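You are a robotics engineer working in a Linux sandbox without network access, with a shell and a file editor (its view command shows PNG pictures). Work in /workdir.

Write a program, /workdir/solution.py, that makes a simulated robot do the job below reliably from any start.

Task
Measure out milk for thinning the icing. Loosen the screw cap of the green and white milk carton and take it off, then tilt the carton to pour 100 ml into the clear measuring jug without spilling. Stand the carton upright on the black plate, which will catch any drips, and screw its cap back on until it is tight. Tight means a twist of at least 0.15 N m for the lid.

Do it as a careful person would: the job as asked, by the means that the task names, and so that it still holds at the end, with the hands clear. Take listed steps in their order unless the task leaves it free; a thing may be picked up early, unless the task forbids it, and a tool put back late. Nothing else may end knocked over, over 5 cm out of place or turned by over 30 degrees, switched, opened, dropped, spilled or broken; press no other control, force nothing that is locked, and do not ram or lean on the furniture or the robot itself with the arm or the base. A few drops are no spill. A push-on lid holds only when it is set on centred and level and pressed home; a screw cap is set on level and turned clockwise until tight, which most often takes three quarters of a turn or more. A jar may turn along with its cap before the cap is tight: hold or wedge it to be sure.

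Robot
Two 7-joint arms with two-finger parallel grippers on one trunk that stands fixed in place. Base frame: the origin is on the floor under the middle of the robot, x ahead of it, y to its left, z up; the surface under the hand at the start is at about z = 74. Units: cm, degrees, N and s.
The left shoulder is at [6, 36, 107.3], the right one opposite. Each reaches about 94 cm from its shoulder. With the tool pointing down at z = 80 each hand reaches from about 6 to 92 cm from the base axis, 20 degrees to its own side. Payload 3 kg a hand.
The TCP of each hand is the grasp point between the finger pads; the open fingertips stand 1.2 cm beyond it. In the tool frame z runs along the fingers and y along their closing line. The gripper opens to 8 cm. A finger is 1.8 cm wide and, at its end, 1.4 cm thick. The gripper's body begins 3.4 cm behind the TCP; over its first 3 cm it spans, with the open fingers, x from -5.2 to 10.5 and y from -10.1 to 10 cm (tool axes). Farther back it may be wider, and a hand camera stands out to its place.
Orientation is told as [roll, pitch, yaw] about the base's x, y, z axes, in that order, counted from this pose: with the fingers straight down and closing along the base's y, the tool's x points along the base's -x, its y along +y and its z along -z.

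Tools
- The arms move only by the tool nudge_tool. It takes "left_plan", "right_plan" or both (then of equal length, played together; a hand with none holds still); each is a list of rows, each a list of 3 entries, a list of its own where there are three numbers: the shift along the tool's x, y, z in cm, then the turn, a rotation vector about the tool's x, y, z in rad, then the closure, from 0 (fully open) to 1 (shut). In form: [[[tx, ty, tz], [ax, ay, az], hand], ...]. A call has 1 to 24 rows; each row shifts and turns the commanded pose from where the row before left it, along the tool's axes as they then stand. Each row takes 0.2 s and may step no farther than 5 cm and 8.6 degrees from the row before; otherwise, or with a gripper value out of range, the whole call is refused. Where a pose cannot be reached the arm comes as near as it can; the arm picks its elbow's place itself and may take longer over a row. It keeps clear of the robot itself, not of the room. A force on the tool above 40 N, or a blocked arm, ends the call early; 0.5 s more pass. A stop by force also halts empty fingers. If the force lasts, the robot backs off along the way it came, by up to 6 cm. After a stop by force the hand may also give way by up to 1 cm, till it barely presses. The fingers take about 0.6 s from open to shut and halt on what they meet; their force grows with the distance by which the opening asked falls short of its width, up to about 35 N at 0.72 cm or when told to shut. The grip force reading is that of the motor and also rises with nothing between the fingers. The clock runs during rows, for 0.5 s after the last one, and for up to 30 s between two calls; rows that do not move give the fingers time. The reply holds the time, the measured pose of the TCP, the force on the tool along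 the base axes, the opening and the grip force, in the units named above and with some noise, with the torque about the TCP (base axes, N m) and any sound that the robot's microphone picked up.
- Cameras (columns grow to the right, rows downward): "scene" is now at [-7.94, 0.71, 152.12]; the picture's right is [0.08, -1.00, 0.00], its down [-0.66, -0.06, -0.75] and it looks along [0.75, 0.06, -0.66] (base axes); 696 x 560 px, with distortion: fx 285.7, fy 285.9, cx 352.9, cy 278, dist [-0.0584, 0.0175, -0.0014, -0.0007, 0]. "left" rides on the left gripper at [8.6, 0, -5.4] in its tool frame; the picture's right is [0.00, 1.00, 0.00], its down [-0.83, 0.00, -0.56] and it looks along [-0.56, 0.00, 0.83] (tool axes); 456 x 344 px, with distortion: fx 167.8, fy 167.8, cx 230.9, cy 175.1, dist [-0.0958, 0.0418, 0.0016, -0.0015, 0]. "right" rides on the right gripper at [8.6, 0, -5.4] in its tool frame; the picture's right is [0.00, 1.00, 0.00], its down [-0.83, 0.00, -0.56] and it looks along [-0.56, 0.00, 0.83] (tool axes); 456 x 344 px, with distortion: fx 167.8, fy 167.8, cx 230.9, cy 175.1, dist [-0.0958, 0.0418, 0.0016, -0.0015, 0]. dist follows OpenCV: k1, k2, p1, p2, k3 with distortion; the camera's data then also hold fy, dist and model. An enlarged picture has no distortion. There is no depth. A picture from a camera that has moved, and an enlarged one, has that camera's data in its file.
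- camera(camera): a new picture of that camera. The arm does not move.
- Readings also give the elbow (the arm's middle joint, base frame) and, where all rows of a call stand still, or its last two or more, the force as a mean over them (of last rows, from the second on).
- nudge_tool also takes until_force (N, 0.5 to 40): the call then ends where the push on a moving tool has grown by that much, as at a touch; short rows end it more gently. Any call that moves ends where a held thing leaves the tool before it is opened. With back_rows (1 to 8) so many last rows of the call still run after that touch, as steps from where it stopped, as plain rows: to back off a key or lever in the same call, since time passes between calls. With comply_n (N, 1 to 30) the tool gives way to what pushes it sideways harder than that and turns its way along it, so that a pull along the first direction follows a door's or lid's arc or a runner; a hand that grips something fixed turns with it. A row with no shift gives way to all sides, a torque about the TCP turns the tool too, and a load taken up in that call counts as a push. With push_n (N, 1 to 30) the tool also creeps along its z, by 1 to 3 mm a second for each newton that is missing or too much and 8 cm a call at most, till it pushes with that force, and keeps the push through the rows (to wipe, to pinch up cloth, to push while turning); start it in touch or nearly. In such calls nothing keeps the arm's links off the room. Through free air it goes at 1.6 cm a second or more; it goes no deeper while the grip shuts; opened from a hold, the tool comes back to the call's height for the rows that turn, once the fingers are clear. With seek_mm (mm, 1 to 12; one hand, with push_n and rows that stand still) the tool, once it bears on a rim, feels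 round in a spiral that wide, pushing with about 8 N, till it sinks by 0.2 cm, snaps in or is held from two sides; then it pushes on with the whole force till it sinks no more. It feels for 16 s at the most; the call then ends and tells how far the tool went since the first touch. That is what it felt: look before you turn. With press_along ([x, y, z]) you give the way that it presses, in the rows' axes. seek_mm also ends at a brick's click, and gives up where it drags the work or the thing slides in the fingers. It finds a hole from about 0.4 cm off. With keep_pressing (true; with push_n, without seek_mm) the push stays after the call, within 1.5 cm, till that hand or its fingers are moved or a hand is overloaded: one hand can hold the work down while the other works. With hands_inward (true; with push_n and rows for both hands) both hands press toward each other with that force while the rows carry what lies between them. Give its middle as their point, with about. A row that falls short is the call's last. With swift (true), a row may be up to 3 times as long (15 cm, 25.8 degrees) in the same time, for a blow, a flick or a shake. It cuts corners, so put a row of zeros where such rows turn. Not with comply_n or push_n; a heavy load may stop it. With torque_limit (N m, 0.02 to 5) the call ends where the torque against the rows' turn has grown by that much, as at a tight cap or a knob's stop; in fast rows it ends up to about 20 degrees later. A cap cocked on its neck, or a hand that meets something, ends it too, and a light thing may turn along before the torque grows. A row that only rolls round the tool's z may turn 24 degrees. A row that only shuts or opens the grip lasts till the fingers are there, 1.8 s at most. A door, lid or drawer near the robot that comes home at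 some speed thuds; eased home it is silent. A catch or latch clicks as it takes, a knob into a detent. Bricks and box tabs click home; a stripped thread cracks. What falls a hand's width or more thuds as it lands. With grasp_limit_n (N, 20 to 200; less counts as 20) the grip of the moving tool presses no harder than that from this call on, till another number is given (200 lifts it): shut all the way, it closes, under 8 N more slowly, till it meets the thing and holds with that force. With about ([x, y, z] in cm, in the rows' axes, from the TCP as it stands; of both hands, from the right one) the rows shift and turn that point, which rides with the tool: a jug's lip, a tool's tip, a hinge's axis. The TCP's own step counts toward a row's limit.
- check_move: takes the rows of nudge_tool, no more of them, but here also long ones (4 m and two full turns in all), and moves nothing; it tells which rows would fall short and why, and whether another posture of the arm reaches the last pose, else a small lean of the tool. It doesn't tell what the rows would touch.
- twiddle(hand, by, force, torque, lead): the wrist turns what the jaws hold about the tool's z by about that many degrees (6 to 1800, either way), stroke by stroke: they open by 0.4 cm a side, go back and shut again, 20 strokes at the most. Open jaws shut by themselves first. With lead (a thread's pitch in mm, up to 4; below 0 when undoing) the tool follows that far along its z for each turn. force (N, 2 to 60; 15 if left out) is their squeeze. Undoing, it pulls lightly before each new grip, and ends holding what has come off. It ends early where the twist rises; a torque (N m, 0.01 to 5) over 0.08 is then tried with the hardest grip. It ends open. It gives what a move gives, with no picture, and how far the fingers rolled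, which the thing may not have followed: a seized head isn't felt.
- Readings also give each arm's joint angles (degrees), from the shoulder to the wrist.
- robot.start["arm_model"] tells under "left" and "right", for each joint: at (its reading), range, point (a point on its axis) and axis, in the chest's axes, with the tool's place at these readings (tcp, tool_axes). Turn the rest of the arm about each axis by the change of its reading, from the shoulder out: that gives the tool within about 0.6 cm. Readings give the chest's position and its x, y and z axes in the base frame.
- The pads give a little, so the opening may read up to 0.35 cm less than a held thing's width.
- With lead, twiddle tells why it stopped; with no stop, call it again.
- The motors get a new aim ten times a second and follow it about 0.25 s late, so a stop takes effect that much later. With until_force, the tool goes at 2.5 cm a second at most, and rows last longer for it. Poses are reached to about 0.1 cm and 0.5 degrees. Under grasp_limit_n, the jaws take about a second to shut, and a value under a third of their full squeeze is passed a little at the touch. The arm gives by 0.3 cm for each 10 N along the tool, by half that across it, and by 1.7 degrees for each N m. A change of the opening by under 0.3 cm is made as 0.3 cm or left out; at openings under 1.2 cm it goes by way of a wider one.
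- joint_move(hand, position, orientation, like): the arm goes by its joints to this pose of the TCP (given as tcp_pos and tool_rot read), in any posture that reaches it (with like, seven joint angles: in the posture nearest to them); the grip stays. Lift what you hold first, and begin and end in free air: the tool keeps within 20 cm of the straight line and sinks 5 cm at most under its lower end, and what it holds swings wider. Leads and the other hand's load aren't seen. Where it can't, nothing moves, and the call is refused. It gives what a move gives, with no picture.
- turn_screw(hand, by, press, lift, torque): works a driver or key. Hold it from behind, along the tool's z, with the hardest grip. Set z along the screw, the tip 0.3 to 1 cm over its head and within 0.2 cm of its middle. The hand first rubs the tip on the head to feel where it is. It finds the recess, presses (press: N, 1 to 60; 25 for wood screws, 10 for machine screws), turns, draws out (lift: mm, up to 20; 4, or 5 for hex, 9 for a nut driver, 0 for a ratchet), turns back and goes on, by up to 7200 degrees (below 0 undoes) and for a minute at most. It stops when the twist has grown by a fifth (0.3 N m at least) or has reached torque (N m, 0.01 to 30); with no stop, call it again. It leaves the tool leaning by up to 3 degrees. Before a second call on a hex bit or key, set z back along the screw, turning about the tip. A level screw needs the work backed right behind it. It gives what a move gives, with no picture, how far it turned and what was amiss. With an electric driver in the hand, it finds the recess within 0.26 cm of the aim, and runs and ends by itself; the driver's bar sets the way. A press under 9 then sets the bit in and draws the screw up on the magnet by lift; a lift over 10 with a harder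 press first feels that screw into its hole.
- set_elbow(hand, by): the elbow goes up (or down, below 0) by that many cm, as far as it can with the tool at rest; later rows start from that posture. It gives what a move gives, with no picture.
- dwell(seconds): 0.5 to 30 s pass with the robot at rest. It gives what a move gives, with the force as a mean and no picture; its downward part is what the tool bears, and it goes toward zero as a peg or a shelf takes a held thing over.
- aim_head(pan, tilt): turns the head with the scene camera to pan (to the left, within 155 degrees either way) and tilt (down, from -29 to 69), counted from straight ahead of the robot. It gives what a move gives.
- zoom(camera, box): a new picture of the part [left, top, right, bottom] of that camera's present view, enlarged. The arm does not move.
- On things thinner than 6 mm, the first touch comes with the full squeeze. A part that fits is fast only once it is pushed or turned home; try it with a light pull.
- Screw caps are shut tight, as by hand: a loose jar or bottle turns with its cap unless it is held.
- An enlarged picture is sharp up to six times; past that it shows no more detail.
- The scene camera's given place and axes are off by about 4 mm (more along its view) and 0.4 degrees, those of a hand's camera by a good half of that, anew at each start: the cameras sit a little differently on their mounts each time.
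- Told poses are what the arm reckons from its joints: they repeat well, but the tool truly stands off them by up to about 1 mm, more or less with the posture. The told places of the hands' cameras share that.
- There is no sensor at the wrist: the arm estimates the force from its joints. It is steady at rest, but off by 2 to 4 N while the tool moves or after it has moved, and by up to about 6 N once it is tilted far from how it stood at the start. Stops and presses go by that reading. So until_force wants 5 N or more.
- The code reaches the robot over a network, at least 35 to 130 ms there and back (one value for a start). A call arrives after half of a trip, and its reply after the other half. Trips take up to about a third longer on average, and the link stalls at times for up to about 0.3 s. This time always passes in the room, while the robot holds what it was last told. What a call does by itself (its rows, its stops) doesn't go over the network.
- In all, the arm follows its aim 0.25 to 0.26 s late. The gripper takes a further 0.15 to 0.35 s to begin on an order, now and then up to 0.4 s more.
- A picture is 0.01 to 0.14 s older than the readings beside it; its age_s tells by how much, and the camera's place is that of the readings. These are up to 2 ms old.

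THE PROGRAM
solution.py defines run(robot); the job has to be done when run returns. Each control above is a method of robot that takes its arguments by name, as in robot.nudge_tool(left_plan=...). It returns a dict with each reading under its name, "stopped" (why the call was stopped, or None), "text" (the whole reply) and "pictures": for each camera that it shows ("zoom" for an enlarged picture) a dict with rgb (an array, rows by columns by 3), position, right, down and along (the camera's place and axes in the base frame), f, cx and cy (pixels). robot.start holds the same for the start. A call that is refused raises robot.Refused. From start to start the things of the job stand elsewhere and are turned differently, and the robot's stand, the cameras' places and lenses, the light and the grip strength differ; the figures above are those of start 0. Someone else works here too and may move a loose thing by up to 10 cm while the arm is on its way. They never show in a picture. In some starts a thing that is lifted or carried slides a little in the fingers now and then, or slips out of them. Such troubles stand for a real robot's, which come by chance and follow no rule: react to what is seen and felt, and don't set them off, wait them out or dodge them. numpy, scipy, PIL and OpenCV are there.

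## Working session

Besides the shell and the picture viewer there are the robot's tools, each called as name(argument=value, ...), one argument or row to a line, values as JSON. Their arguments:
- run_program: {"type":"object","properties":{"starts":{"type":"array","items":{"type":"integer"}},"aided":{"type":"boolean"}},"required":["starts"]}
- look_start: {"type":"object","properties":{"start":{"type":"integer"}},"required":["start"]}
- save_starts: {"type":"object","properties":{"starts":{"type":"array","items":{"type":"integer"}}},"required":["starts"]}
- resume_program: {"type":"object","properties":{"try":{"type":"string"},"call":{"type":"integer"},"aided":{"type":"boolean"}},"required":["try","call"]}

Start 0 reads:
time_s: 0.0
left_tcp_pos: [50.07, 23.35, 120.47]
left_tool_rot: [0.0, 0.0, 0.0]
left_ft_force: [0.0, 0.0, 0.0]
left_moment: [0.0, 0.0, 0.0]
left_opening: 8.01
left_grip_force: 0.1
left_joint angles: [5.6, -18.8, 8.8, 118.8, 2.9, 79.8, 13.5]
left_elbow: [3.41, 35.0, 139.79]
right_tcp_pos: [60.66, -28.87, 120.92]
right_tool_rot: [0.0, 0.0, 0.0]
right_ft_force: [0.0, 0.0, 0.0]
right_moment: [0.0, 0.0, 0.0]
right_opening: 8.01
right_grip_force: 0.1
right_joint angles: [5.2, -2.1, 2.2, 100.6, 0.1, 81.4, 7.4]
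right_elbow: [13.01, -34.99, 139.2]
chest position: [0.0, 0.01, 107.29]
chest axes: [[1.0, 0.0, 0.0], [0.0, 1.0, 0.0], [0.0, 0.0, 1.0]]
head pan, tilt: [4.8, 41.5]
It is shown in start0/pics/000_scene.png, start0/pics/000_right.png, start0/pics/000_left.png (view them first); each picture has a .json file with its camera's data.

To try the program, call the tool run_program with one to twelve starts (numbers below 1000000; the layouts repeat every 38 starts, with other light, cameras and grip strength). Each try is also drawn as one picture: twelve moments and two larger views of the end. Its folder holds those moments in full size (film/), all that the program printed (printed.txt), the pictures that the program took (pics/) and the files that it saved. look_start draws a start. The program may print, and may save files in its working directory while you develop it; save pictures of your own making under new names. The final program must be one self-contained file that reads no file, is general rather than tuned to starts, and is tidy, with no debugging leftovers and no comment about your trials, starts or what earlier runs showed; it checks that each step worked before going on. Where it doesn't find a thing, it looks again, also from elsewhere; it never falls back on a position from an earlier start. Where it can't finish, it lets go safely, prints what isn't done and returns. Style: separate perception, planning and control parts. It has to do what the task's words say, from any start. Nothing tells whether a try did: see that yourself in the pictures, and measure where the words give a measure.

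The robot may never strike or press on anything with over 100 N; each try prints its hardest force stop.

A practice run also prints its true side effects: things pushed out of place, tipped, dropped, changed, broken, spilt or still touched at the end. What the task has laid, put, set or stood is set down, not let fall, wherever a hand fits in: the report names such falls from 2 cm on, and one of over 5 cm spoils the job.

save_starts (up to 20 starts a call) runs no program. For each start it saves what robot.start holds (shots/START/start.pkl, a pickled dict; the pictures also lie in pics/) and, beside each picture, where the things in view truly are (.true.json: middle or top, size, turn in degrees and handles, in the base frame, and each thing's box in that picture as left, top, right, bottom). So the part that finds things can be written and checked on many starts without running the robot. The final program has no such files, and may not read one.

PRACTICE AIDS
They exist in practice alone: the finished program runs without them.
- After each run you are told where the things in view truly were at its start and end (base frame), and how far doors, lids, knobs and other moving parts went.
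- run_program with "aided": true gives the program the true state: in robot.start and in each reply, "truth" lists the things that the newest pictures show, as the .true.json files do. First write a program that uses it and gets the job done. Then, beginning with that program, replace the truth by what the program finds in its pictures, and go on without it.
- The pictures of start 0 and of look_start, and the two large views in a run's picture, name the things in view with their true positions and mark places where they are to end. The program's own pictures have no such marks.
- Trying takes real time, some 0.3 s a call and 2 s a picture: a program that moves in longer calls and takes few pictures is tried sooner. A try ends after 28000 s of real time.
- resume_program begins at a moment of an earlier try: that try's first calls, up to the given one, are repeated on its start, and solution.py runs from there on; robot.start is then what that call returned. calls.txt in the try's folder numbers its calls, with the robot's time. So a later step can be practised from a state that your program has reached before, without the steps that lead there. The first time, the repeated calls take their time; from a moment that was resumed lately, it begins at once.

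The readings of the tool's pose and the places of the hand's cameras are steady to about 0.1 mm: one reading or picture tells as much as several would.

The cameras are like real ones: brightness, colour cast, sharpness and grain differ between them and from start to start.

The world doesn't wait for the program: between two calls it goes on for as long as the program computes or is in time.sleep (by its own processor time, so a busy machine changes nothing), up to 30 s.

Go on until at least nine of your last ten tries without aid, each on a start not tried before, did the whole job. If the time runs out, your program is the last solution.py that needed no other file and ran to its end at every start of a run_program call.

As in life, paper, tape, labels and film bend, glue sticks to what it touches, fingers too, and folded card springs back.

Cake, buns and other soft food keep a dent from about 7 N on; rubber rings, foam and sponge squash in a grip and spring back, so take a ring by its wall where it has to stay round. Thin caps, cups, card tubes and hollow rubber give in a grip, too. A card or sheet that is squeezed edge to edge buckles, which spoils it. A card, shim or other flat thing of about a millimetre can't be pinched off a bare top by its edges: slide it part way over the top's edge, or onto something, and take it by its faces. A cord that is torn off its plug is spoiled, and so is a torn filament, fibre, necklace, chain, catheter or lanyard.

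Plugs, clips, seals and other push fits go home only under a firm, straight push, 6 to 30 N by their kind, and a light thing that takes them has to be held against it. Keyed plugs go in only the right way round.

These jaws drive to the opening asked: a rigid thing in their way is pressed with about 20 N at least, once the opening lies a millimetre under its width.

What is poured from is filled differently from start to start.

```bash
cd /workdir; ls -laR . | head -50; cat start0/pics/*.json; nproc; free -g; python3 -c "import cv2, scipy, numpy, sys; print(cv2.__version__, scipy.__version__, numpy.__version__, sys.version)"
```

```text
.:
total 16
drwxr-xr-x  4 agent agent 4096 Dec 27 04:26 .
drwxr-xr-x 22 root  root  4096 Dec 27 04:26 ..
drwxr-xr-x  2 agent agent 4096 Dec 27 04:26 pics
drwxr-xr-x  3 agent agent 4096 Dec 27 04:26 start0

./pics:
total 8
drwxr-xr-x 2 agent agent 4096 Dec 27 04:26 .
drwxr-xr-x 4 agent agent 4096 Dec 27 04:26 ..

./start0:
total 12
drwxr-xr-x 3 agent agent 4096 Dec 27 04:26 .
drwxr-xr-x 4 agent agent 4096 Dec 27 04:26 ..
drwxr-xr-x 2 agent agent 4096 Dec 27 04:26 pics

./start0/pics:
total 1016
drwxr-xr-x 2 agent agent   4096 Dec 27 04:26 .
drwxr-xr-x 3 agent agent   4096 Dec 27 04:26 ..
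-rw-r--r-- 1 agent agent    270 Jan  1  1970 000_left.json
-rw-r--r-- 1 agent agent 205506 Jan  1  1970 000_left.png
-rw-r--r-- 1 agent agent    274 Jan  1  1970 000_right.json
-rw-r--r-- 1 agent agent 235824 Jan  1  1970 000_right.png
-rw-r--r-- 1 agent agent    275 Jan  1  1970 000_scene.json
-rw-r--r-- 1 agent agent 569625 Jan  1  1970 000_scene.png
{"position": [41.5, 23.38, 125.96], "right": [0.001, 1.0, 0.0002], "down": [0.8271, -0.001, 0.5621], "along": [0.5621, -0.0004, -0.8271], "f": 167.8, "cx": 230.9, "cy": 175.1, "fy": 167.8, "dist": [-0.0958, 0.0418, 0.0016, -0.0015, 0], "model": "radial", "age_s": 0.041}{"position": [52.05, -28.84, 126.36], "right": [0.0013, 1.0, 0.0005], "down": [0.8272, -0.0013, 0.5619], "along": [0.5619, -0.0002, -0.8272], "f": 167.8, "cx": 230.9, "cy": 175.1, "fy": 167.8, "dist": [-0.0958, 0.0418, 0.0016, -0.0015, 0], "model": "radial", "age_s": 0.026}{"position": [-7.94, 0.71, 152.12], "right": [0.0838, -0.9965, 0.0], "down": [-0.6603, -0.0555, -0.7489], "along": [0.7463, 0.0628, -0.6627], "f": 285.7, "cx": 352.9, "cy": 278.0, "fy": 285.9, "dist": [-0.0584, 0.0175, -0.0014, -0.0007, 0], "model": "radial", "age_s": 0.035}2
               total        used        free      shared  buff/cache   available
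Mem:               3           0           3           0           0           3
Swap:              0           0           0
4.12.0 1.16.1 2.3.5 3.13.15 (main, Aug  5 2026, 12:25:43) [GCC 15.3.0]
```

View /workdir/start0/pics/000_scene.png

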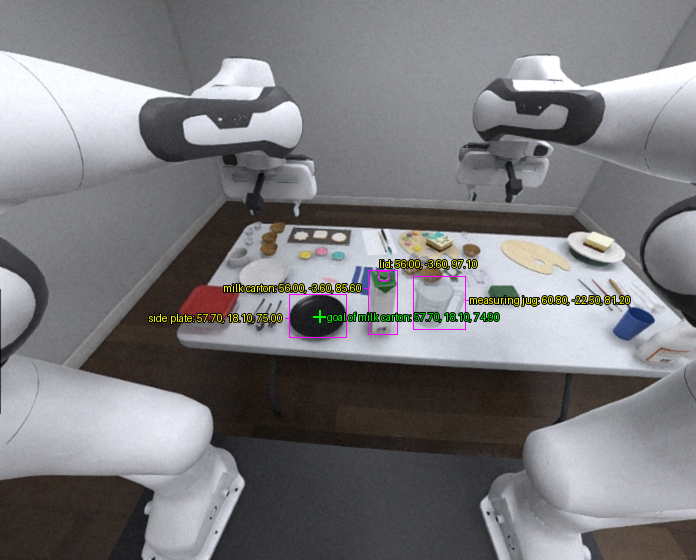

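View /workdir/start0/pics/000_right.png

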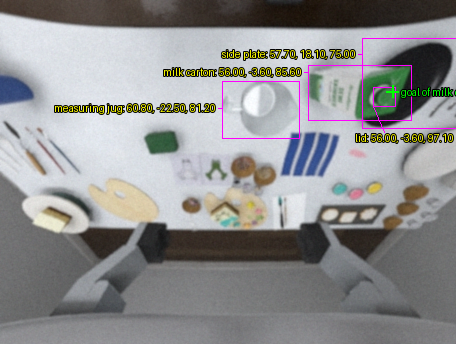

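View /workdir/start0/pics/000_left.png

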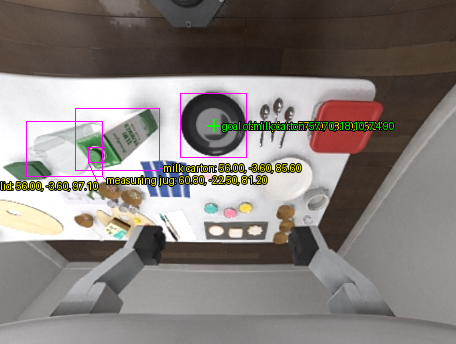

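save_starts(
  starts=[0,1,2,3,4,5,6,7,8,9,10,11,12,13,14,15,16,17,18,19],
)

```text
shots/0: start.pkl, pics/000_scene.true.json, pics/000_right.true.json, pics/000_left.true.json
shots/1: start.pkl, pics/000_scene.true.json, pics/000_right.true.json, pics/000_left.true.json
shots/2: start.pkl, pics/000_scene.true.json, pics/000_right.true.json, pics/000_left.true.json
shots/3: start.pkl, pics/000_scene.true.json, pics/000_right.true.json, pics/000_left.true.json
shots/4: start.pkl, pics/000_scene.true.json, pics/000_right.true.json, pics/000_left.true.json
shots/5: start.pkl, pics/000_scene.true.json, pics/000_right.true.json, pics/000_left.true.json
shots/6: start.pkl, pics/000_scene.true.json, pics/000_right.true.json, pics/000_left.true.json
shots/7: start.pkl, pics/000_scene.true.json, pics/000_right.true.json, pics/000_left.true.json
shots/8: start.pkl, pics/000_scene.true.json, pics/000_right.true.json, pics/000_left.true.json
shots/9: start.pkl, pics/000_scene.true.json, pics/000_right.true.json, pics/000_left.true.json
shots/10: start.pkl, pics/000_scene.true.json, pics/000_right.true.json, pics/000_left.true.json
shots/11: start.pkl, pics/000_scene.true.json, pics/000_right.true.json, pics/000_left.true.json
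shots/12: start.pkl, pics/000_scene.true.json, pics/000_right.true.json, pics/000_left.true.json
shots/13: start.pkl, pics/000_scene.true.json, pics/000_right.true.json, pics/000_left.true.json
shots/14: start.pkl, pics/000_scene.true.json, pics/000_right.true.json, pics/000_left.true.json
shots/15: start.pkl, pics/000_scene.true.json, pics/000_right.true.json, pics/000_left.true.json
shots/16: start.pkl, pics/000_scene.true.json, pics/000_right.true.json, pics/000_left.true.json
shots/17: start.pkl, pics/000_scene.true.json, pics/000_right.true.json, pics/000_left.true.json
shots/18: start.pkl, pics/000_scene.true.json, pics/000_right.true.json, pics/000_left.true.json
shots/19: start.pkl, pics/000_scene.true.json, pics/000_right.true.json, pics/000_left.true.json
```

save_starts(
  starts=[20,21,22,23,24,25,26,27,28,29,30,31,32,33,34,35,36,37],
)

```text
shots/20: start.pkl, pics/000_scene.true.json, pics/000_right.true.json, pics/000_left.true.json
shots/21: start.pkl, pics/000_scene.true.json, pics/000_right.true.json, pics/000_left.true.json
shots/22: start.pkl, pics/000_scene.true.json, pics/000_right.true.json, pics/000_left.true.json
shots/23: start.pkl, pics/000_scene.true.json, pics/000_right.true.json, pics/000_left.true.json
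shots/24: start.pkl, pics/000_scene.true.json, pics/000_right.true.json, pics/000_left.true.json
shots/25: start.pkl, pics/000_scene.true.json, pics/000_right.true.json, pics/000_left.true.json
shots/26: start.pkl, pics/000_scene.true.json, pics/000_right.true.json, pics/000_left.true.json
shots/27: start.pkl, pics/000_scene.true.json, pics/000_right.true.json, pics/000_left.true.json
shots/28: start.pkl, pics/000_scene.true.json, pics/000_right.true.json, pics/000_left.true.json
shots/29: start.pkl, pics/000_scene.true.json, pics/000_right.true.json, pics/000_left.true.json
shots/30: start.pkl, pics/000_scene.true.json, pics/000_right.true.json, pics/000_left.true.json
shots/31: start.pkl, pics/000_scene.true.json, pics/000_right.true.json, pics/000_left.true.json
shots/32: start.pkl, pics/000_scene.true.json, pics/000_right.true.json, pics/000_left.true.json
shots/33: start.pkl, pics/000_scene.true.json, pics/000_right.true.json, pics/000_left.true.json
shots/34: start.pkl, pics/000_scene.true.json, pics/000_right.true.json, pics/000_left.true.json
shots/35: start.pkl, pics/000_scene.true.json, pics/000_right.true.json, pics/000_left.true.json
shots/36: start.pkl, pics/000_scene.true.json, pics/000_right.true.json, pics/000_left.true.json
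shots/37: start.pkl, pics/000_scene.true.json, pics/000_right.true.json, pics/000_left.true.json
```

```bash
cd /workdir; ls -R shots/0; cat shots/0/pics/000_scene.true.json; echo; python3 -c "
import pickle
d=pickle.load(open('shots/0/start.pkl','rb'))
for k,v in d.items():
    if k=='pictures':
        for c,p in v.items(): print(c,{a:(b if a!='rgb' else b.shape) for a,b in p.items()})
    else: print(k,':',v)
"
```

```text
shots/0:
pics
start.pkl

shots/0/pics:
000_left.json
000_left.png
000_left.true.json
000_right.json
000_right.png
000_right.true.json
000_scene.json
000_scene.png
000_scene.true.json
{"time_s": 0.0, "things": [{"name": "milk carton", "centre": [56.0, -3.6, 85.6], "size": [6.9, 6.9, 23.3], "yaw": 13.0, "tilt": 0, "foot_top_z": [74.0, 97.3], "box": [368, 270, 397, 334]}, {"name": "measuring jug", "centre": [60.8, -22.5, 81.2], "size": [17.3, 12.0, 14.5], "yaw": -93.0, "tilt": 0, "foot_top_z": [74.0, 88.5], "handles": [[60.5, -30.5, 82.0]], "box": [413, 276, 465, 329]}, {"name": "side plate", "centre": [57.7, 18.1, 75.0], "size": [20.0, 19.7, 2.0], "yaw": -179.0, "tilt": 0, "foot_top_z": [74.0, 76.0], "box": [289, 294, 346, 337]}, {"name": "lid", "centre": [56.0, -3.6, 97.1], "size": [2.7, 2.7, 1.1], "yaw": 13.0, "tilt": 0, "foot_top_z": [96.5, 97.6], "box": [379, 271, 388, 280]}]}
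stopped : None
text : time_s: 0.0
left_tcp_pos: [50.07, 23.35, 120.47]
left_tool_rot: [0.0, 0.0, 0.0]
left_ft_force: [0.0, 0.0, 0.0]
left_moment: [0.0, 0.0, 0.0]
left_opening: 8.01
left_grip_force: 0.1
left_joint angles: [5.6, -18.8, 8.8, 118.8, 2.9, 79.8, 13.5]
left_elbow: [3.41, 35.0, 139.79]
right_tcp_pos: [60.66, -28.87, 120.92]
right_tool_rot: [0.0, 0.0, 0.0]
right_ft_force: [0.0, 0.0, 0.0]
right_moment: [0.0, 0.0, 0.0]
right_opening: 8.01
right_grip_force: 0.1
right_joint angles: [5.2, -2.1, 2.2, 100.6, 0.1, 81.4, 7.4]
right_elbow: [13.01, -34.99, 139.2]
chest position: [0.0, 0.01, 107.29]
chest axes: [[1.0, 0.0, 0.0], [0.0, 1.0, 0.0], [0.0, 0.0, 1.0]]
head pan, tilt: [4.8, 41.5]
time_s : 0.0
left_tcp_pos : [50.07, 23.35, 120.47]
left_tool_rot : [0.0, 0.0, 0.0]
left_ft_force : [0.0, 0.0, 0.0]
left_moment : [0.0, 0.0, 0.0]
left_opening : 8.01
left_grip_force : 0.1
left_joint angles : [5.6, -18.8, 8.8, 118.8, 2.9, 79.8, 13.5]
left_elbow : [3.41, 35.0, 139.79]
right_tcp_pos : [60.66, -28.87, 120.92]
right_tool_rot : [0.0, 0.0, 0.0]
right_ft_force : [0.0, 0.0, 0.0]
right_moment : [0.0, 0.0, 0.0]
right_opening : 8.01
right_grip_force : 0.1
right_joint angles : [5.2, -2.1, 2.2, 100.6, 0.1, 81.4, 7.4]
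right_elbow : [13.01, -34.99, 139.2]
chest position : [0.0, 0.01, 107.29]
chest axes : [[1.0, 0.0, 0.0], [0.0, 1.0, 0.0], [0.0, 0.0, 1.0]]
head pan, tilt : [4.8, 41.5]
scene {'position': array([ -7.94,   0.71, 152.12]), 'right': array([ 0.0838, -0.9965,  0.    ]), 'down': array([-0.6603, -0.0555, -0.7489]), 'along': array([ 0.7463,  0.0628, -0.6627]), 'f': 285.7, 'cx': 352.9, 'cy': 278.0, 'fy': 285.9, 'dist': array([-0.0584,  0.0175, -0.0014, -0.0007,  0.    ]), 'model': 'radial', 'age_s': 0.035, 'rgb': (560, 696, 3)}
right {'position': array([ 52.05, -28.84, 126.36]), 'right': array([1.3e-03, 1.0e+00, 5.0e-04]), 'down': array([ 0.8272, -0.0013,  0.5619]), 'along': array([ 5.619e-01, -2.000e-04, -8.272e-01]), 'f': 167.8, 'cx': 230.9, 'cy': 175.1, 'fy': 167.8, 'dist': array([-0.0958,  0.0418,  0.0016, -0.0015,  0.    ]), 'model': 'radial', 'age_s': 0.026, 'rgb': (344, 456, 3)}
left {'position': array([ 41.5 ,  23.38, 125.96]), 'right': array([1.e-03, 1.e+00, 2.e-04]), 'down': array([ 0.8271, -0.001 ,  0.5621]), 'along': array([ 5.621e-01, -4.000e-04, -8.271e-01]), 'f': 167.8, 'cx': 230.9, 'cy': 175.1, 'fy': 167.8, 'dist': array([-0.0958,  0.0418,  0.0016, -0.0015,  0.    ]), 'model': 'radial', 'age_s': 0.041, 'rgb': (344, 456, 3)}
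arm_model : {'left': {'at': [5.64, -18.77, 8.85, 118.77, 2.88, 79.77, 13.51], 'range': [[-164.0, 164.0], [-99.0, 99.0], [-164.0, 164.0], [6.0, 174.0], [-164.0, 164.0], [-33.0, 179.0], [-209.0, 119.0]], 'point': [[6.0, 36.0, 0.0], [6.0, 36.0, 0.0], [-4.12, 37.0, 29.92], [3.44, 34.98, 32.54], [41.51, 25.4, 33.85], [41.51, 25.4, 33.85], [50.07, 23.34, 23.16]], 'axis': [[0.0, 0.0, -1.0], [0.0984, 0.9952, 0.0], [0.3202, -0.0316, -0.9468], [0.2421, 0.969, 0.0495], [-0.9569, 0.2301, 0.1771], [0.2337, 0.9723, 0.0], [-0.0006, 0.0002, 1.0]], 'slides': [False, False, False, False, False, False, False], 'tcp': [50.07, 23.34, 13.16], 'tool_axes': [[-1.0, 0.0001, -0.0006], [0.0001, 1.0, -0.0002], [0.0006, -0.0002, -1.0]]}, 'right': {'at': [5.15, -2.05, 2.25, 100.62, 0.07, 81.42, 7.41], 'range': [[-164.0, 164.0], [-99.0, 99.0], [-164.0, 164.0], [6.0, 174.0], [-164.0, 164.0], [-33.0, 179.0], [-209.0, 119.0]], 'point': [[6.0, -36.0, 0.0], [6.0, -36.0, 0.0], [4.87, -36.1, 31.58], [13.05, -35.04, 31.87], [51.92, -29.99, 34.31], [51.92, -29.99, 34.31], [60.65, -28.86, 23.62]], 'axis': [[0.0, 0.0, 1.0], [-0.0898, 0.996, 0.0], [-0.0357, -0.0032, 0.9994], [-0.1288, 0.9917, -0.0014], [0.9806, 0.1271, -0.149], [-0.1286, 0.9917, -0.0001], [0.0003, -0.0001, -1.0]], 'slides': [False, False, False, False, False, False, False], 'tcp': [60.66, -28.86, 13.62], 'tool_axes': [[-1.0, 0.0004, -0.0003], [0.0004, 1.0, -0.0001], [0.0003, -0.0001, -1.0]]}}
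```

```bash
cd /workdir; python3 -c "
import pickle, json
for s in range(38):
    d=pickle.load(open(f'shots/{s}/start.pkl','rb'))
    t=json.load(open(f'shots/{s}/pics/000_scene.true.json'))
    print(s, 'L',d['left_tcp_pos'],d['left_tool_rot'],'R',d['right_tcp_pos'],d['right_tool_rot'],d['chest position'],d['head pan, tilt'], d['pictures']['scene']['position'])
    for th in t['things']:
        print('    ',th['name'],th['centre'],th['size'],th['yaw'],th['foot_top_z'],th.get('handles',''))
"
```

```text
0 L [50.07, 23.35, 120.47] [0.0, 0.0, 0.0] R [60.66, -28.87, 120.92] [0.0, 0.0, 0.0] [0.0, 0.01, 107.29] [4.8, 41.5] [ -7.94   0.71 152.12]
     milk carton [56.0, -3.6, 85.6] [6.9, 6.9, 23.3] 13.0 [74.0, 97.3] 
     measuring jug [60.8, -22.5, 81.2] [17.3, 12.0, 14.5] -93.0 [74.0, 88.5] [[60.5, -30.5, 82.0]]
     side plate [57.7, 18.1, 75.0] [20.0, 19.7, 2.0] -179.0 [74.0, 76.0] 
     lid [56.0, -3.6, 97.1] [2.7, 2.7, 1.1] 13.0 [96.5, 97.6] 
1 L [57.41, 5.09, 120.49] [0.0, 0.0, 0.0] R [44.82, -36.53, 118.56] [0.0, 0.0, 0.1] [-0.01, -0.0, 107.3] [-0.1, 52.6] [-8.8700e+00 -2.0000e-02  1.5057e+02]
     milk carton [52.7, -22.9, 85.6] [6.9, 6.9, 23.3] 0.0 [74.0, 97.3] 
     measuring jug [64.1, -35.2, 81.2] [17.3, 12.0, 14.5] 94.0 [74.0, 88.5] [[63.6, -27.2, 82.0]]
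     side plate [59.4, 13.7, 75.0] [20.0, 19.7, 2.0] 6.0 [74.0, 76.0] 
     lid [52.7, -22.9, 97.1] [2.7, 2.7, 1.1] 0.0 [96.5, 97.6] 
2 L [63.4, 19.85, 115.08] [-0.1, 0.0, -0.1] R [53.52, -21.21, 112.08] [0.0, 0.1, -0.1] [-0.02, -0.01, 107.28] [1.3, 34.6] [ -7.47   0.21 153.18]
     milk carton [56.6, -0.8, 85.6] [6.9, 6.9, 23.3] -2.0 [74.0, 97.3] 
     measuring jug [65.5, -17.1, 81.2] [17.3, 12.0, 14.5] 83.0 [74.0, 88.5] [[66.4, -9.2, 82.0]]
     side plate [60.9, 15.9, 75.0] [20.0, 19.7, 2.0] -178.0 [74.0, 76.0] 
     lid [56.6, -0.8, 97.1] [2.7, 2.7, 1.1] -2.0 [96.5, 97.6] 
     teaspoon [63.0, 33.5, 74.7] [14.0, 2.9, 1.4] -180.0 [74.0, 75.4] [[64.9, 33.5, 74.7]]
     teaspoon [61.2, 37.1, 74.7] [14.0, 2.9, 1.4] 178.0 [74.0, 75.4] [[63.1, 37.0, 74.7]]
3 L [68.56, 11.36, 113.71] [0.0, 0.0, 0.0] R [47.02, -39.46, 114.77] [0.1, -0.1, -0.1] [0.02, 0.0, 107.29] [-6.1, 47.3] [ -8.43  -0.85 151.28]
     milk carton [68.1, -20.6, 85.6] [6.9, 6.9, 23.3] 178.0 [74.0, 97.3] 
     measuring jug [59.0, -36.3, 81.2] [17.3, 12.0, 14.5] -4.0 [74.0, 88.5] [[67.0, -36.9, 82.0]]
     side plate [58.0, 12.6, 75.0] [20.0, 19.7, 2.0] -11.0 [74.0, 76.0] 
     lid [68.1, -20.6, 97.1] [2.7, 2.7, 1.1] 178.0 [96.5, 97.6] 
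     teaspoon [58.0, 28.5, 74.7] [14.0, 2.9, 1.4] -180.0 [74.0, 75.4] [[59.9, 28.5, 74.7]]Traceback (most recent call last):
  File "<string>", line 8, in <module>
    print('    ',th['name'],th['centre'],th['size'],th['yaw'],th['foot_top_z'],th.get('handles',''))
                                         ~~^^^^^^^^
KeyError: 'size'
```

```bash
cd /workdir; mkdir -p tmp; python3 -c "
import pickle, json, cv2, numpy as np
ims=[]
for s in range(38):
    d=pickle.load(open(f'shots/{s}/start.pkl','rb'))
    im=d['pictures']['scene']['rgb'][190:400,130:600].copy()
    cv2.putText(im,str(s),(5,20),0,0.7,(255,255,0),2)
    ims.append(im)
ims+= [np.zeros_like(ims[0])]*2
for k in range(2):
    sub=ims[k*20:k*20+20]
    m=np.vstack([np.hstack(sub[i*4:i*4+4]) for i in range(5)])
    cv2.imwrite(f'tmp/m{k}.png',m[:,:,::-1])
"
```

```text
(no output)
```

```bash
cd /workdir; python3 -c "
import pickle, json
for s in range(38):
    d=pickle.load(open(f'shots/{s}/start.pkl','rb'))
    t=json.load(open(f'shots/{s}/pics/000_scene.true.json'))
    T={th['name']:th for th in t['things']}
    for c in ('left','right'):
        for th in json.load(open(f'shots/{s}/pics/000_{c}.true.json'))['things']: T.setdefault(th['name'],th)
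    def f(n):
        th=T.get(n)
        if th is None: return 'none'
        return f\"{th['centre']} {th.get('yaw')} {th.get('size') if n!='lid' else ''}\"
    print(s,'C',f('milk carton'),'J',f('measuring jug'),'P',f('side plate'), [n for n in T if n not in ('milk carton','measuring jug','side plate','lid')])
"; cat shots/3/pics/000_scene.true.json
```

```text
0 C [56.0, -3.6, 85.6] 13.0 [6.9, 6.9, 23.3] J [60.8, -22.5, 81.2] -93.0 [17.3, 12.0, 14.5] P [57.7, 18.1, 75.0] -179.0 [20.0, 19.7, 2.0] []
1 C [52.7, -22.9, 85.6] 0.0 [6.9, 6.9, 23.3] J [64.1, -35.2, 81.2] 94.0 [17.3, 12.0, 14.5] P [59.4, 13.7, 75.0] 6.0 [20.0, 19.7, 2.0] []
2 C [56.6, -0.8, 85.6] -2.0 [6.9, 6.9, 23.3] J [65.5, -17.1, 81.2] 83.0 [17.3, 12.0, 14.5] P [60.9, 15.9, 75.0] -178.0 [20.0, 19.7, 2.0] ['teaspoon']
3 C [68.1, -20.6, 85.6] 178.0 [6.9, 6.9, 23.3] J [59.0, -36.3, 81.2] -4.0 [17.3, 12.0, 14.5] P [58.0, 12.6, 75.0] -11.0 [20.0, 19.7, 2.0] ['teaspoon', 'wiping cloth']
4 C [61.5, -15.3, 85.6] -151.0 [6.9, 6.9, 23.3] J [64.0, -46.2, 81.2] -161.0 [17.3, 12.0, 14.5] P [66.2, 8.3, 75.0] -53.0 [20.0, 19.7, 2.0] []
5 C [57.2, -7.0, 85.6] -156.0 [6.9, 6.9, 23.3] J [53.8, -32.0, 81.2] 167.0 [17.3, 12.0, 14.5] P [64.0, 19.0, 75.0] 90.0 [20.0, 19.7, 2.0] ['teaspoon']
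6 C [56.1, -10.5, 85.6] -66.0 [6.9, 6.9, 23.3] J [62.5, -32.8, 81.2] 27.0 [17.3, 12.0, 14.5] P [60.2, 14.7, 75.0] -93.0 [20.0, 19.7, 2.0] []
7 C [64.9, -1.9, 85.6] 73.0 [6.9, 6.9, 23.3] J [53.6, -35.7, 81.2] 172.0 [17.3, 12.0, 14.5] P [64.0, 19.0, 75.0] 90.0 [20.0, 19.7, 2.0] []
8 C [63.9, -13.9, 85.6] -137.0 [6.9, 6.9, 23.3] J [69.3, -29.8, 81.2] -85.0 [17.3, 12.0, 14.5] P [54.7, 9.5, 75.0] -109.0 [20.0, 19.7, 2.0] ['teaspoon']
9 C [60.0, -0.3, 85.6] 152.0 [6.9, 6.9, 23.3] J [57.5, -44.2, 81.2] 8.0 [17.3, 12.0, 14.5] P [73.6, 20.0, 75.0] -6.0 [20.0, 19.7, 2.0] ['teaspoon']
10 C [71.2, -15.4, 85.6] 122.0 [6.9, 6.9, 23.3] J [55.7, -23.6, 81.2] -84.0 [17.3, 12.0, 14.5] P [62.8, 18.1, 75.0] -165.0 [20.0, 19.7, 2.0] []
11 C [73.4, -9.5, 85.6] 97.0 [6.9, 6.9, 23.3] J [76.3, -30.7, 81.2] 97.0 [17.3, 12.0, 14.5] P [63.2, 11.4, 75.0] 7.0 [20.0, 19.7, 2.0] ['teaspoon']
12 C [60.5, -1.8, 85.6] -38.0 [6.9, 6.9, 23.3] J [69.6, -33.4, 81.2] -112.0 [17.3, 12.0, 14.5] P [76.5, 18.2, 75.0] -91.0 [20.0, 19.7, 2.0] []
13 C [53.3, 15.3, 85.6] 111.0 [6.9, 6.9, 23.3] J [61.4, -30.6, 81.2] -158.0 [17.3, 12.0, 14.5] P [69.0, 19.0, 75.0] 90.0 [20.0, 19.7, 2.0] []
14 C [54.1, -2.2, 85.6] -4.0 [6.9, 6.9, 23.3] J [59.5, -35.9, 81.2] -144.0 [17.3, 12.0, 14.5] P [63.2, 24.4, 75.0] 85.0 [20.0, 19.7, 2.0] []
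15 C [69.8, -13.8, 85.6] -151.0 [6.9, 6.9, 23.3] J [56.6, -34.7, 81.2] -143.0 [17.3, 12.0, 14.5] P [64.3, 5.3, 75.0] 84.0 [20.0, 19.7, 2.0] ['teaspoon']
16 C [54.4, -2.3, 85.6] -34.0 [6.9, 6.9, 23.3] J [60.4, -19.7, 81.2] -91.0 [17.3, 12.0, 14.5] P [59.2, 18.4, 75.0] 14.0 [20.0, 19.7, 2.0] ['teaspoon']
17 C [50.9, -6.5, 85.6] 156.0 [6.9, 6.9, 23.3] J [67.6, -26.0, 81.2] 82.0 [17.3, 12.0, 14.5] P [59.2, 14.4, 75.0] -6.0 [20.0, 19.7, 2.0] ['teaspoon']
18 C [72.0, -17.7, 85.6] 46.0 [6.9, 6.9, 23.3] J [67.8, -35.2, 81.2] -83.0 [17.3, 12.0, 14.5] P [55.4, 15.8, 75.0] -175.0 [20.0, 19.7, 2.0] []
19 C [66.3, -6.5, 85.6] -173.0 [6.9, 6.9, 23.3] J [67.4, -31.6, 81.2] 68.0 [17.3, 12.0, 14.5] P [69.0, 14.0, 75.0] 90.0 [20.0, 19.7, 2.0] []
20 C [62.6, -6.4, 85.6] 5.0 [6.9, 6.9, 23.3] J [57.5, -39.6, 81.2] -172.0 [17.3, 12.0, 14.5] P [60.8, 16.2, 75.0] 164.0 [20.0, 19.7, 2.0] []
21 C [50.4, -2.8, 85.6] -143.0 [6.9, 6.9, 23.3] J [66.1, -27.8, 81.2] -179.0 [17.3, 12.0, 14.5] P [54.0, 18.9, 75.0] 10.0 [20.0, 19.7, 2.0] ['teaspoon']
22 C [70.1, 5.7, 85.6] -3.0 [6.9, 6.9, 23.3] J [57.5, -33.0, 81.2] 169.0 [17.3, 12.0, 14.5] P [65.3, 24.4, 75.0] -90.0 [20.0, 19.7, 2.0] []
23 C [63.8, -9.2, 85.6] 1.0 [6.9, 6.9, 23.3] J [68.1, -32.1, 81.2] -16.0 [17.3, 12.0, 14.5] P [72.0, 20.2, 75.0] -178.0 [20.0, 19.7, 2.0] ['teaspoon']
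24 C [54.4, 4.9, 85.6] 76.0 [6.9, 6.9, 23.3] J [62.2, -28.7, 81.2] -5.0 [17.3, 12.0, 14.5] P [64.0, 24.0, 75.0] 90.0 [20.0, 19.7, 2.0] ['baking case of rainbow sprinkles', 'teaspoon', 'baking case of sugar pearls']
25 C [70.5, 13.9, 85.6] 99.0 [6.9, 6.9, 23.3] J [50.9, -28.8, 81.2] 83.0 [17.3, 12.0, 14.5] P [78.0, 39.0, 75.0] 90.0 [20.0, 19.7, 2.0] ['teaspoon', 'take-home box']
26 C [52.9, 8.4, 85.6] 145.0 [6.9, 6.9, 23.3] J [62.4, -18.2, 81.2] -86.0 [17.3, 12.0, 14.5] P [69.0, 19.0, 75.0] 90.0 [20.0, 19.7, 2.0] ['teaspoon', 'take-home box']
27 C [63.2, 1.1, 85.6] 133.0 [6.9, 6.9, 23.3] J [72.9, -24.9, 81.2] 17.0 [17.3, 12.0, 14.5] P [67.5, 21.5, 75.0] -84.0 [20.0, 19.7, 2.0] []
28 C [51.0, -5.7, 85.6] 23.0 [6.9, 6.9, 23.3] J [61.9, -31.1, 81.2] 169.0 [17.3, 12.0, 14.5] P [58.9, 17.0, 75.0] -1.0 [20.0, 19.7, 2.0] ['teaspoon']
29 C [62.8, -5.4, 85.6] -177.0 [6.9, 6.9, 23.3] J [64.0, -46.8, 81.2] -28.0 [17.3, 12.0, 14.5] P [74.0, 19.0, 75.0] 90.0 [20.0, 19.7, 2.0] []
30 C [55.6, -19.7, 85.6] -180.0 [6.9, 6.9, 23.3] J [62.6, -50.8, 81.2] -116.0 [17.3, 12.0, 14.5] P [60.1, 7.2, 75.0] -126.0 [20.0, 19.7, 2.0] []
31 C [63.3, 8.5, 85.6] -82.0 [6.9, 6.9, 23.3] J [61.9, -17.4, 81.2] 70.0 [17.3, 12.0, 14.5] P [64.0, 24.0, 75.0] 90.0 [20.0, 19.7, 2.0] ['teaspoon']
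32 C [58.1, -10.2, 85.6] -145.0 [6.9, 6.9, 23.3] J [64.8, -33.0, 81.2] -56.0 [17.3, 12.0, 14.5] P [59.9, 14.5, 75.0] -85.0 [20.0, 19.7, 2.0] []
33 C [57.6, -5.9, 85.6] 61.0 [6.9, 6.9, 23.3] J [59.8, -36.3, 81.2] 16.0 [17.3, 12.0, 14.5] P [80.4, 19.7, 75.0] 3.0 [20.0, 19.7, 2.0] []
34 C [63.6, -0.4, 85.6] 156.0 [6.9, 6.9, 23.3] J [57.9, -27.4, 81.2] 6.0 [17.3, 12.0, 14.5] P [60.7, 22.4, 75.0] 11.0 [20.0, 19.7, 2.0] []
35 C [60.3, -3.8, 85.6] -32.0 [6.9, 6.9, 23.3] J [51.8, -19.2, 81.2] 22.0 [17.3, 12.0, 14.5] P [64.0, 19.0, 75.0] 90.0 [20.0, 19.7, 2.0] ['teaspoon']
36 C [52.0, -4.5, 85.6] 9.0 [6.9, 6.9, 23.3] J [56.2, -38.7, 81.2] -165.0 [17.3, 12.0, 14.5] P [62.1, 21.4, 75.0] -170.0 [20.0, 19.7, 2.0] []
37 C [61.3, 2.6, 85.6] -46.0 [6.9, 6.9, 23.3] J [64.4, -32.4, 81.2] -141.0 [17.3, 12.0, 14.5] P [64.0, 19.0, 75.0] 90.0 [20.0, 19.7, 2.0] ['teaspoon', 'table sponge']
{"time_s": 0.0, "things": [{"name": "milk carton", "centre": [68.1, -20.6, 85.6], "size": [6.9, 6.9, 23.3], "yaw": 178.0, "tilt": 0, "foot_top_z": [74.0, 97.3], "box": [375, 207, 403, 273]}, {"name": "measuring jug", "centre": [59.0, -36.3, 81.2], "size": [17.3, 12.0, 14.5], "yaw": -4.0, "tilt": 0, "foot_top_z": [74.0, 88.5], "handles": [[67.0, -36.9, 82.0]], "box": [421, 236, 466, 296]}, {"name": "side plate", "centre": [58.0, 12.6, 75.0], "size": [20.0, 19.7, 2.0], "yaw": -11.0, "tilt": 0, "foot_top_z": [74.0, 76.0], "box": [257, 269, 320, 317]}, {"name": "lid", "centre": [68.1, -20.6, 97.1], "size": [2.7, 2.7, 1.1], "yaw": 178.0, "tilt": 0, "foot_top_z": [96.5, 97.6], "box": [386, 207, 396, 216]}, {"name": "teaspoon", "centre": [58.0, 28.5, 74.7], "size": [14.0, 2.9, 1.4], "yaw": -180.0, "tilt": 0, "foot_top_z": [74.0, 75.4], "handles": [[59.9, 28.5, 74.7]], "box": [233, 282, 245, 315]}, {"name": "wiping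 cloth", "centre": [79.2, -6.3, 74.1], "corners": [[70.8, -14.5, 74.1], [87.6, -15.2, 74.2], [88.1, 1.7, 74.2], [71.3, 2.4, 74.1]], "top_z": 74.2, "own_corners": [[87.6, -15.2, 74.2], [88.1, 1.7, 74.2], [71.3, 2.4, 74.1], [70.8, -14.5, 74.1]], "lies_open": 1.0, "box": [319, 232, 367, 264]}]}
```

View /workdir/tmp/m0.png

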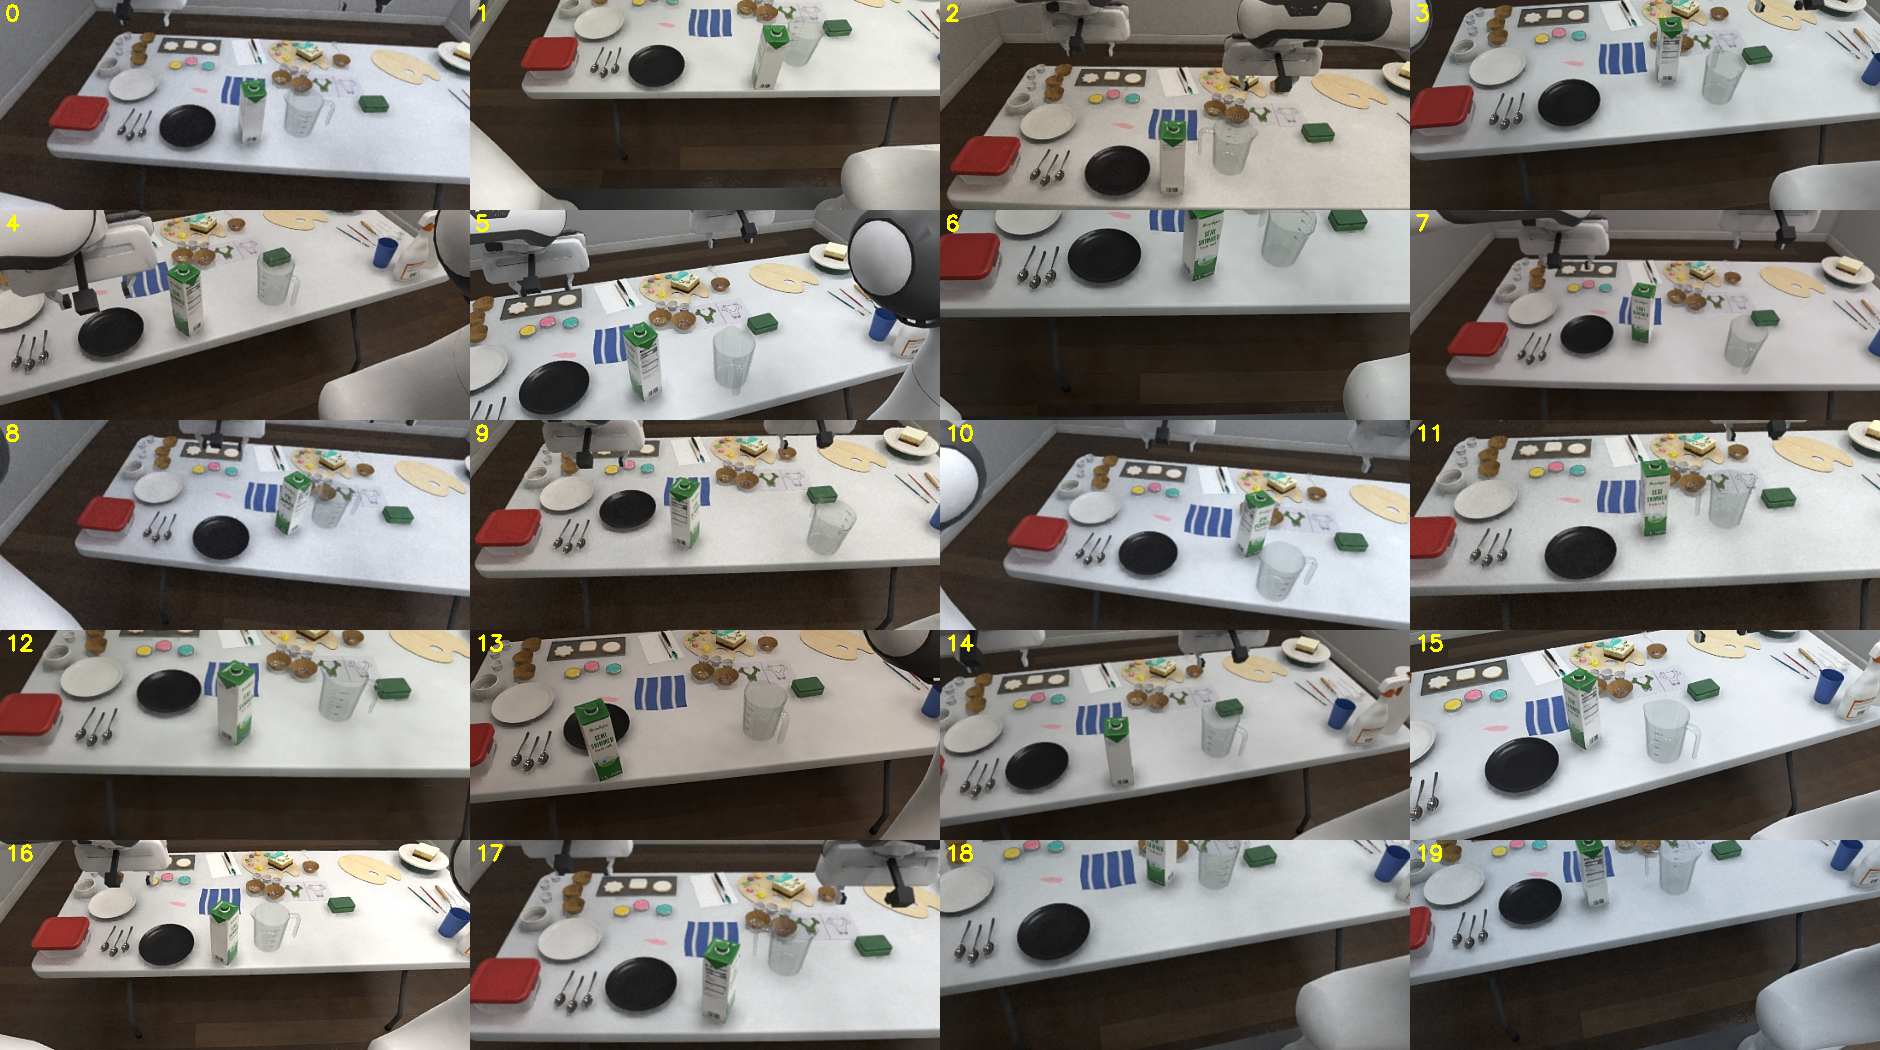

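View /workdir/tmp/m1.png

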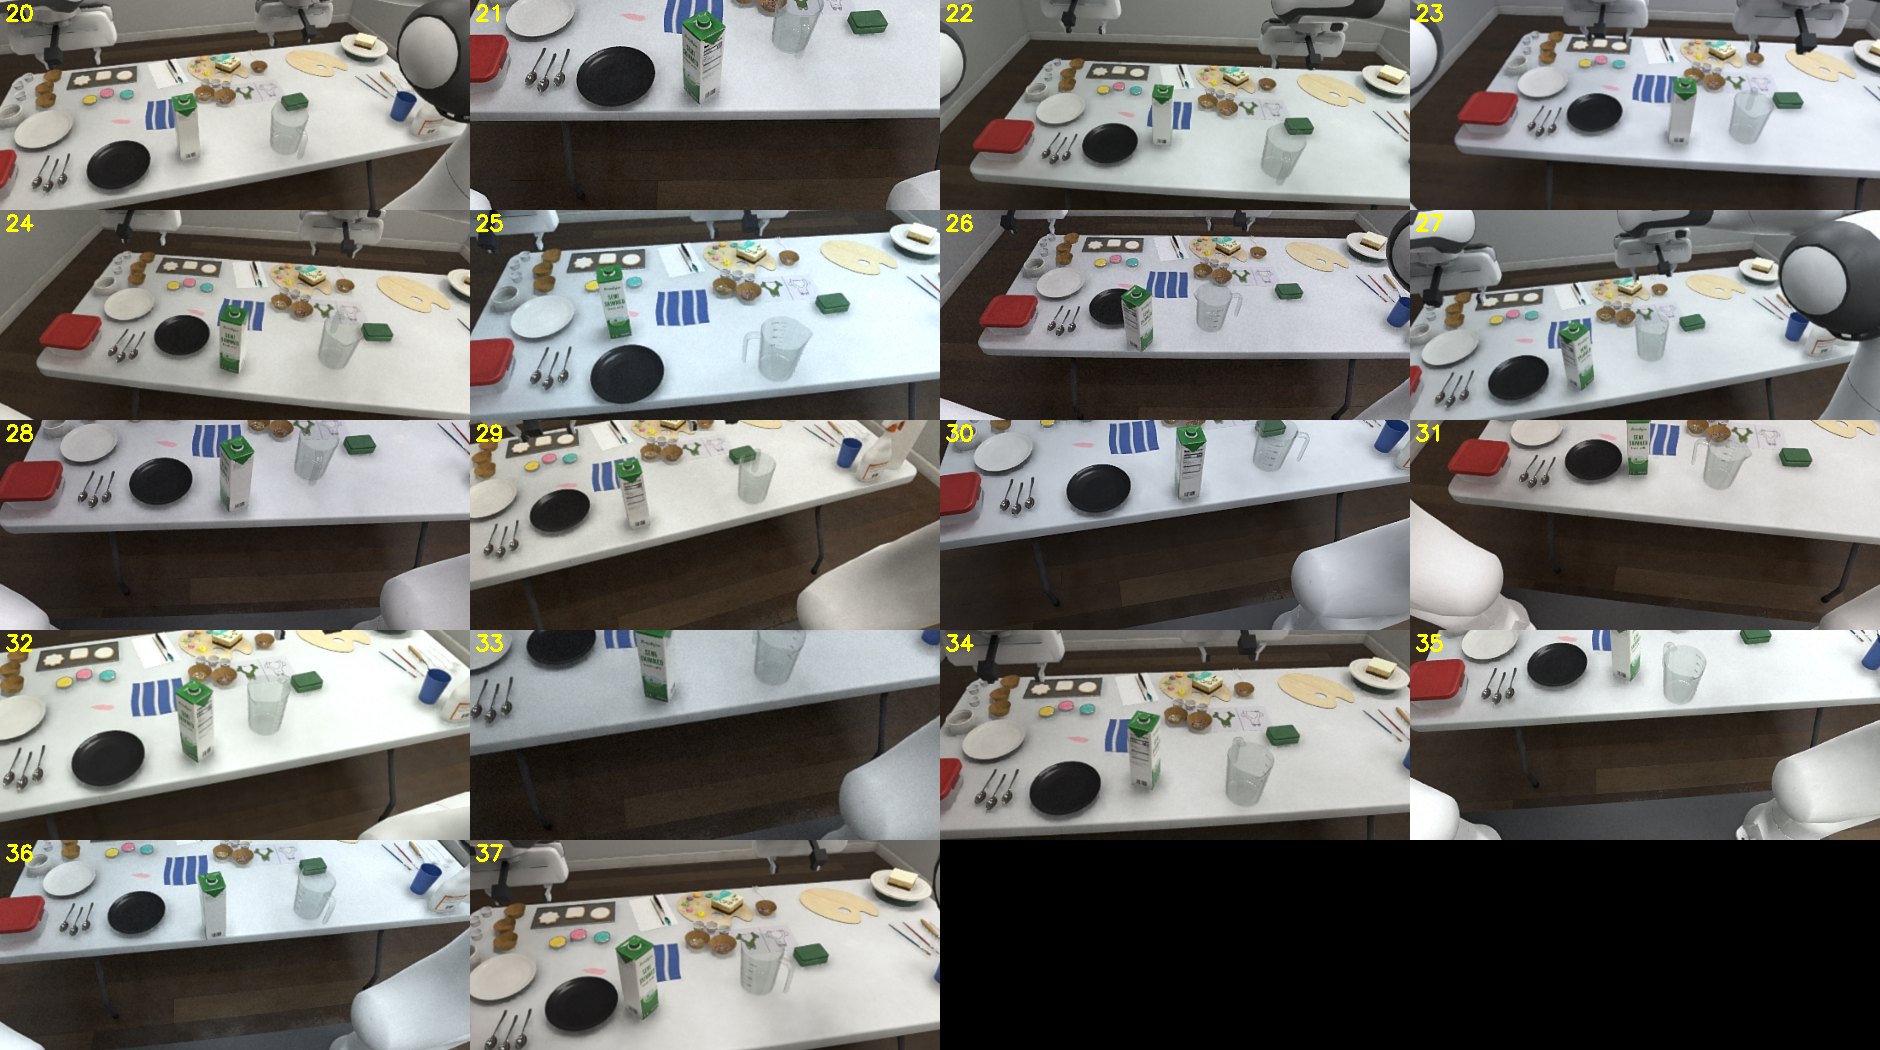

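```bash
cd /workdir; cat > solution.py <<'EOF'
import numpy as np, json
def run(robot):
    T={t['name']:t for t in robot.start['truth']} if isinstance(robot.start['truth'],list) else robot.start['truth']
    print(robot.start['truth'])
    print([m for m in dir(robot) if not m.startswith('_')])
    r=robot.zoom(camera='scene',box=[340,255,430,345])
    print(r['text']); print({k:(v if k!='rgb' else v.shape) for k,v in r['pictures']['zoom'].items()})
    r=robot.zoom(camera='scene',box=[395,260,485,350])
    r=robot.zoom(camera='scene',box=[275,275,365,355])
    r=robot.zoom(camera='right',box=[300,50,420,140])
    r=robot.zoom(camera='right',box=[205,65,315,150])
    print(r['text']); print({k:(v if k!='rgb' else v.shape) for k,v in r['pictures']['zoom'].items()})
    r=robot.zoom(camera='left',box=[60,95,170,180])
    r=robot.dwell(seconds=1)
    print(r)
    r=robot.nudge_tool(left_plan=[[[0,0,1],[0,0,0],0]])
    print({k:v for k,v in r.items() if k!='pictures'}, r['pictures'].keys())
    r=robot.check_move(left_plan=[[[0,0,10],[0,0,0],0]])
    print({k:v for k,v in r.items() if k!='pictures'}, r['pictures'].keys())
EOF
```

```text
(no output)
```

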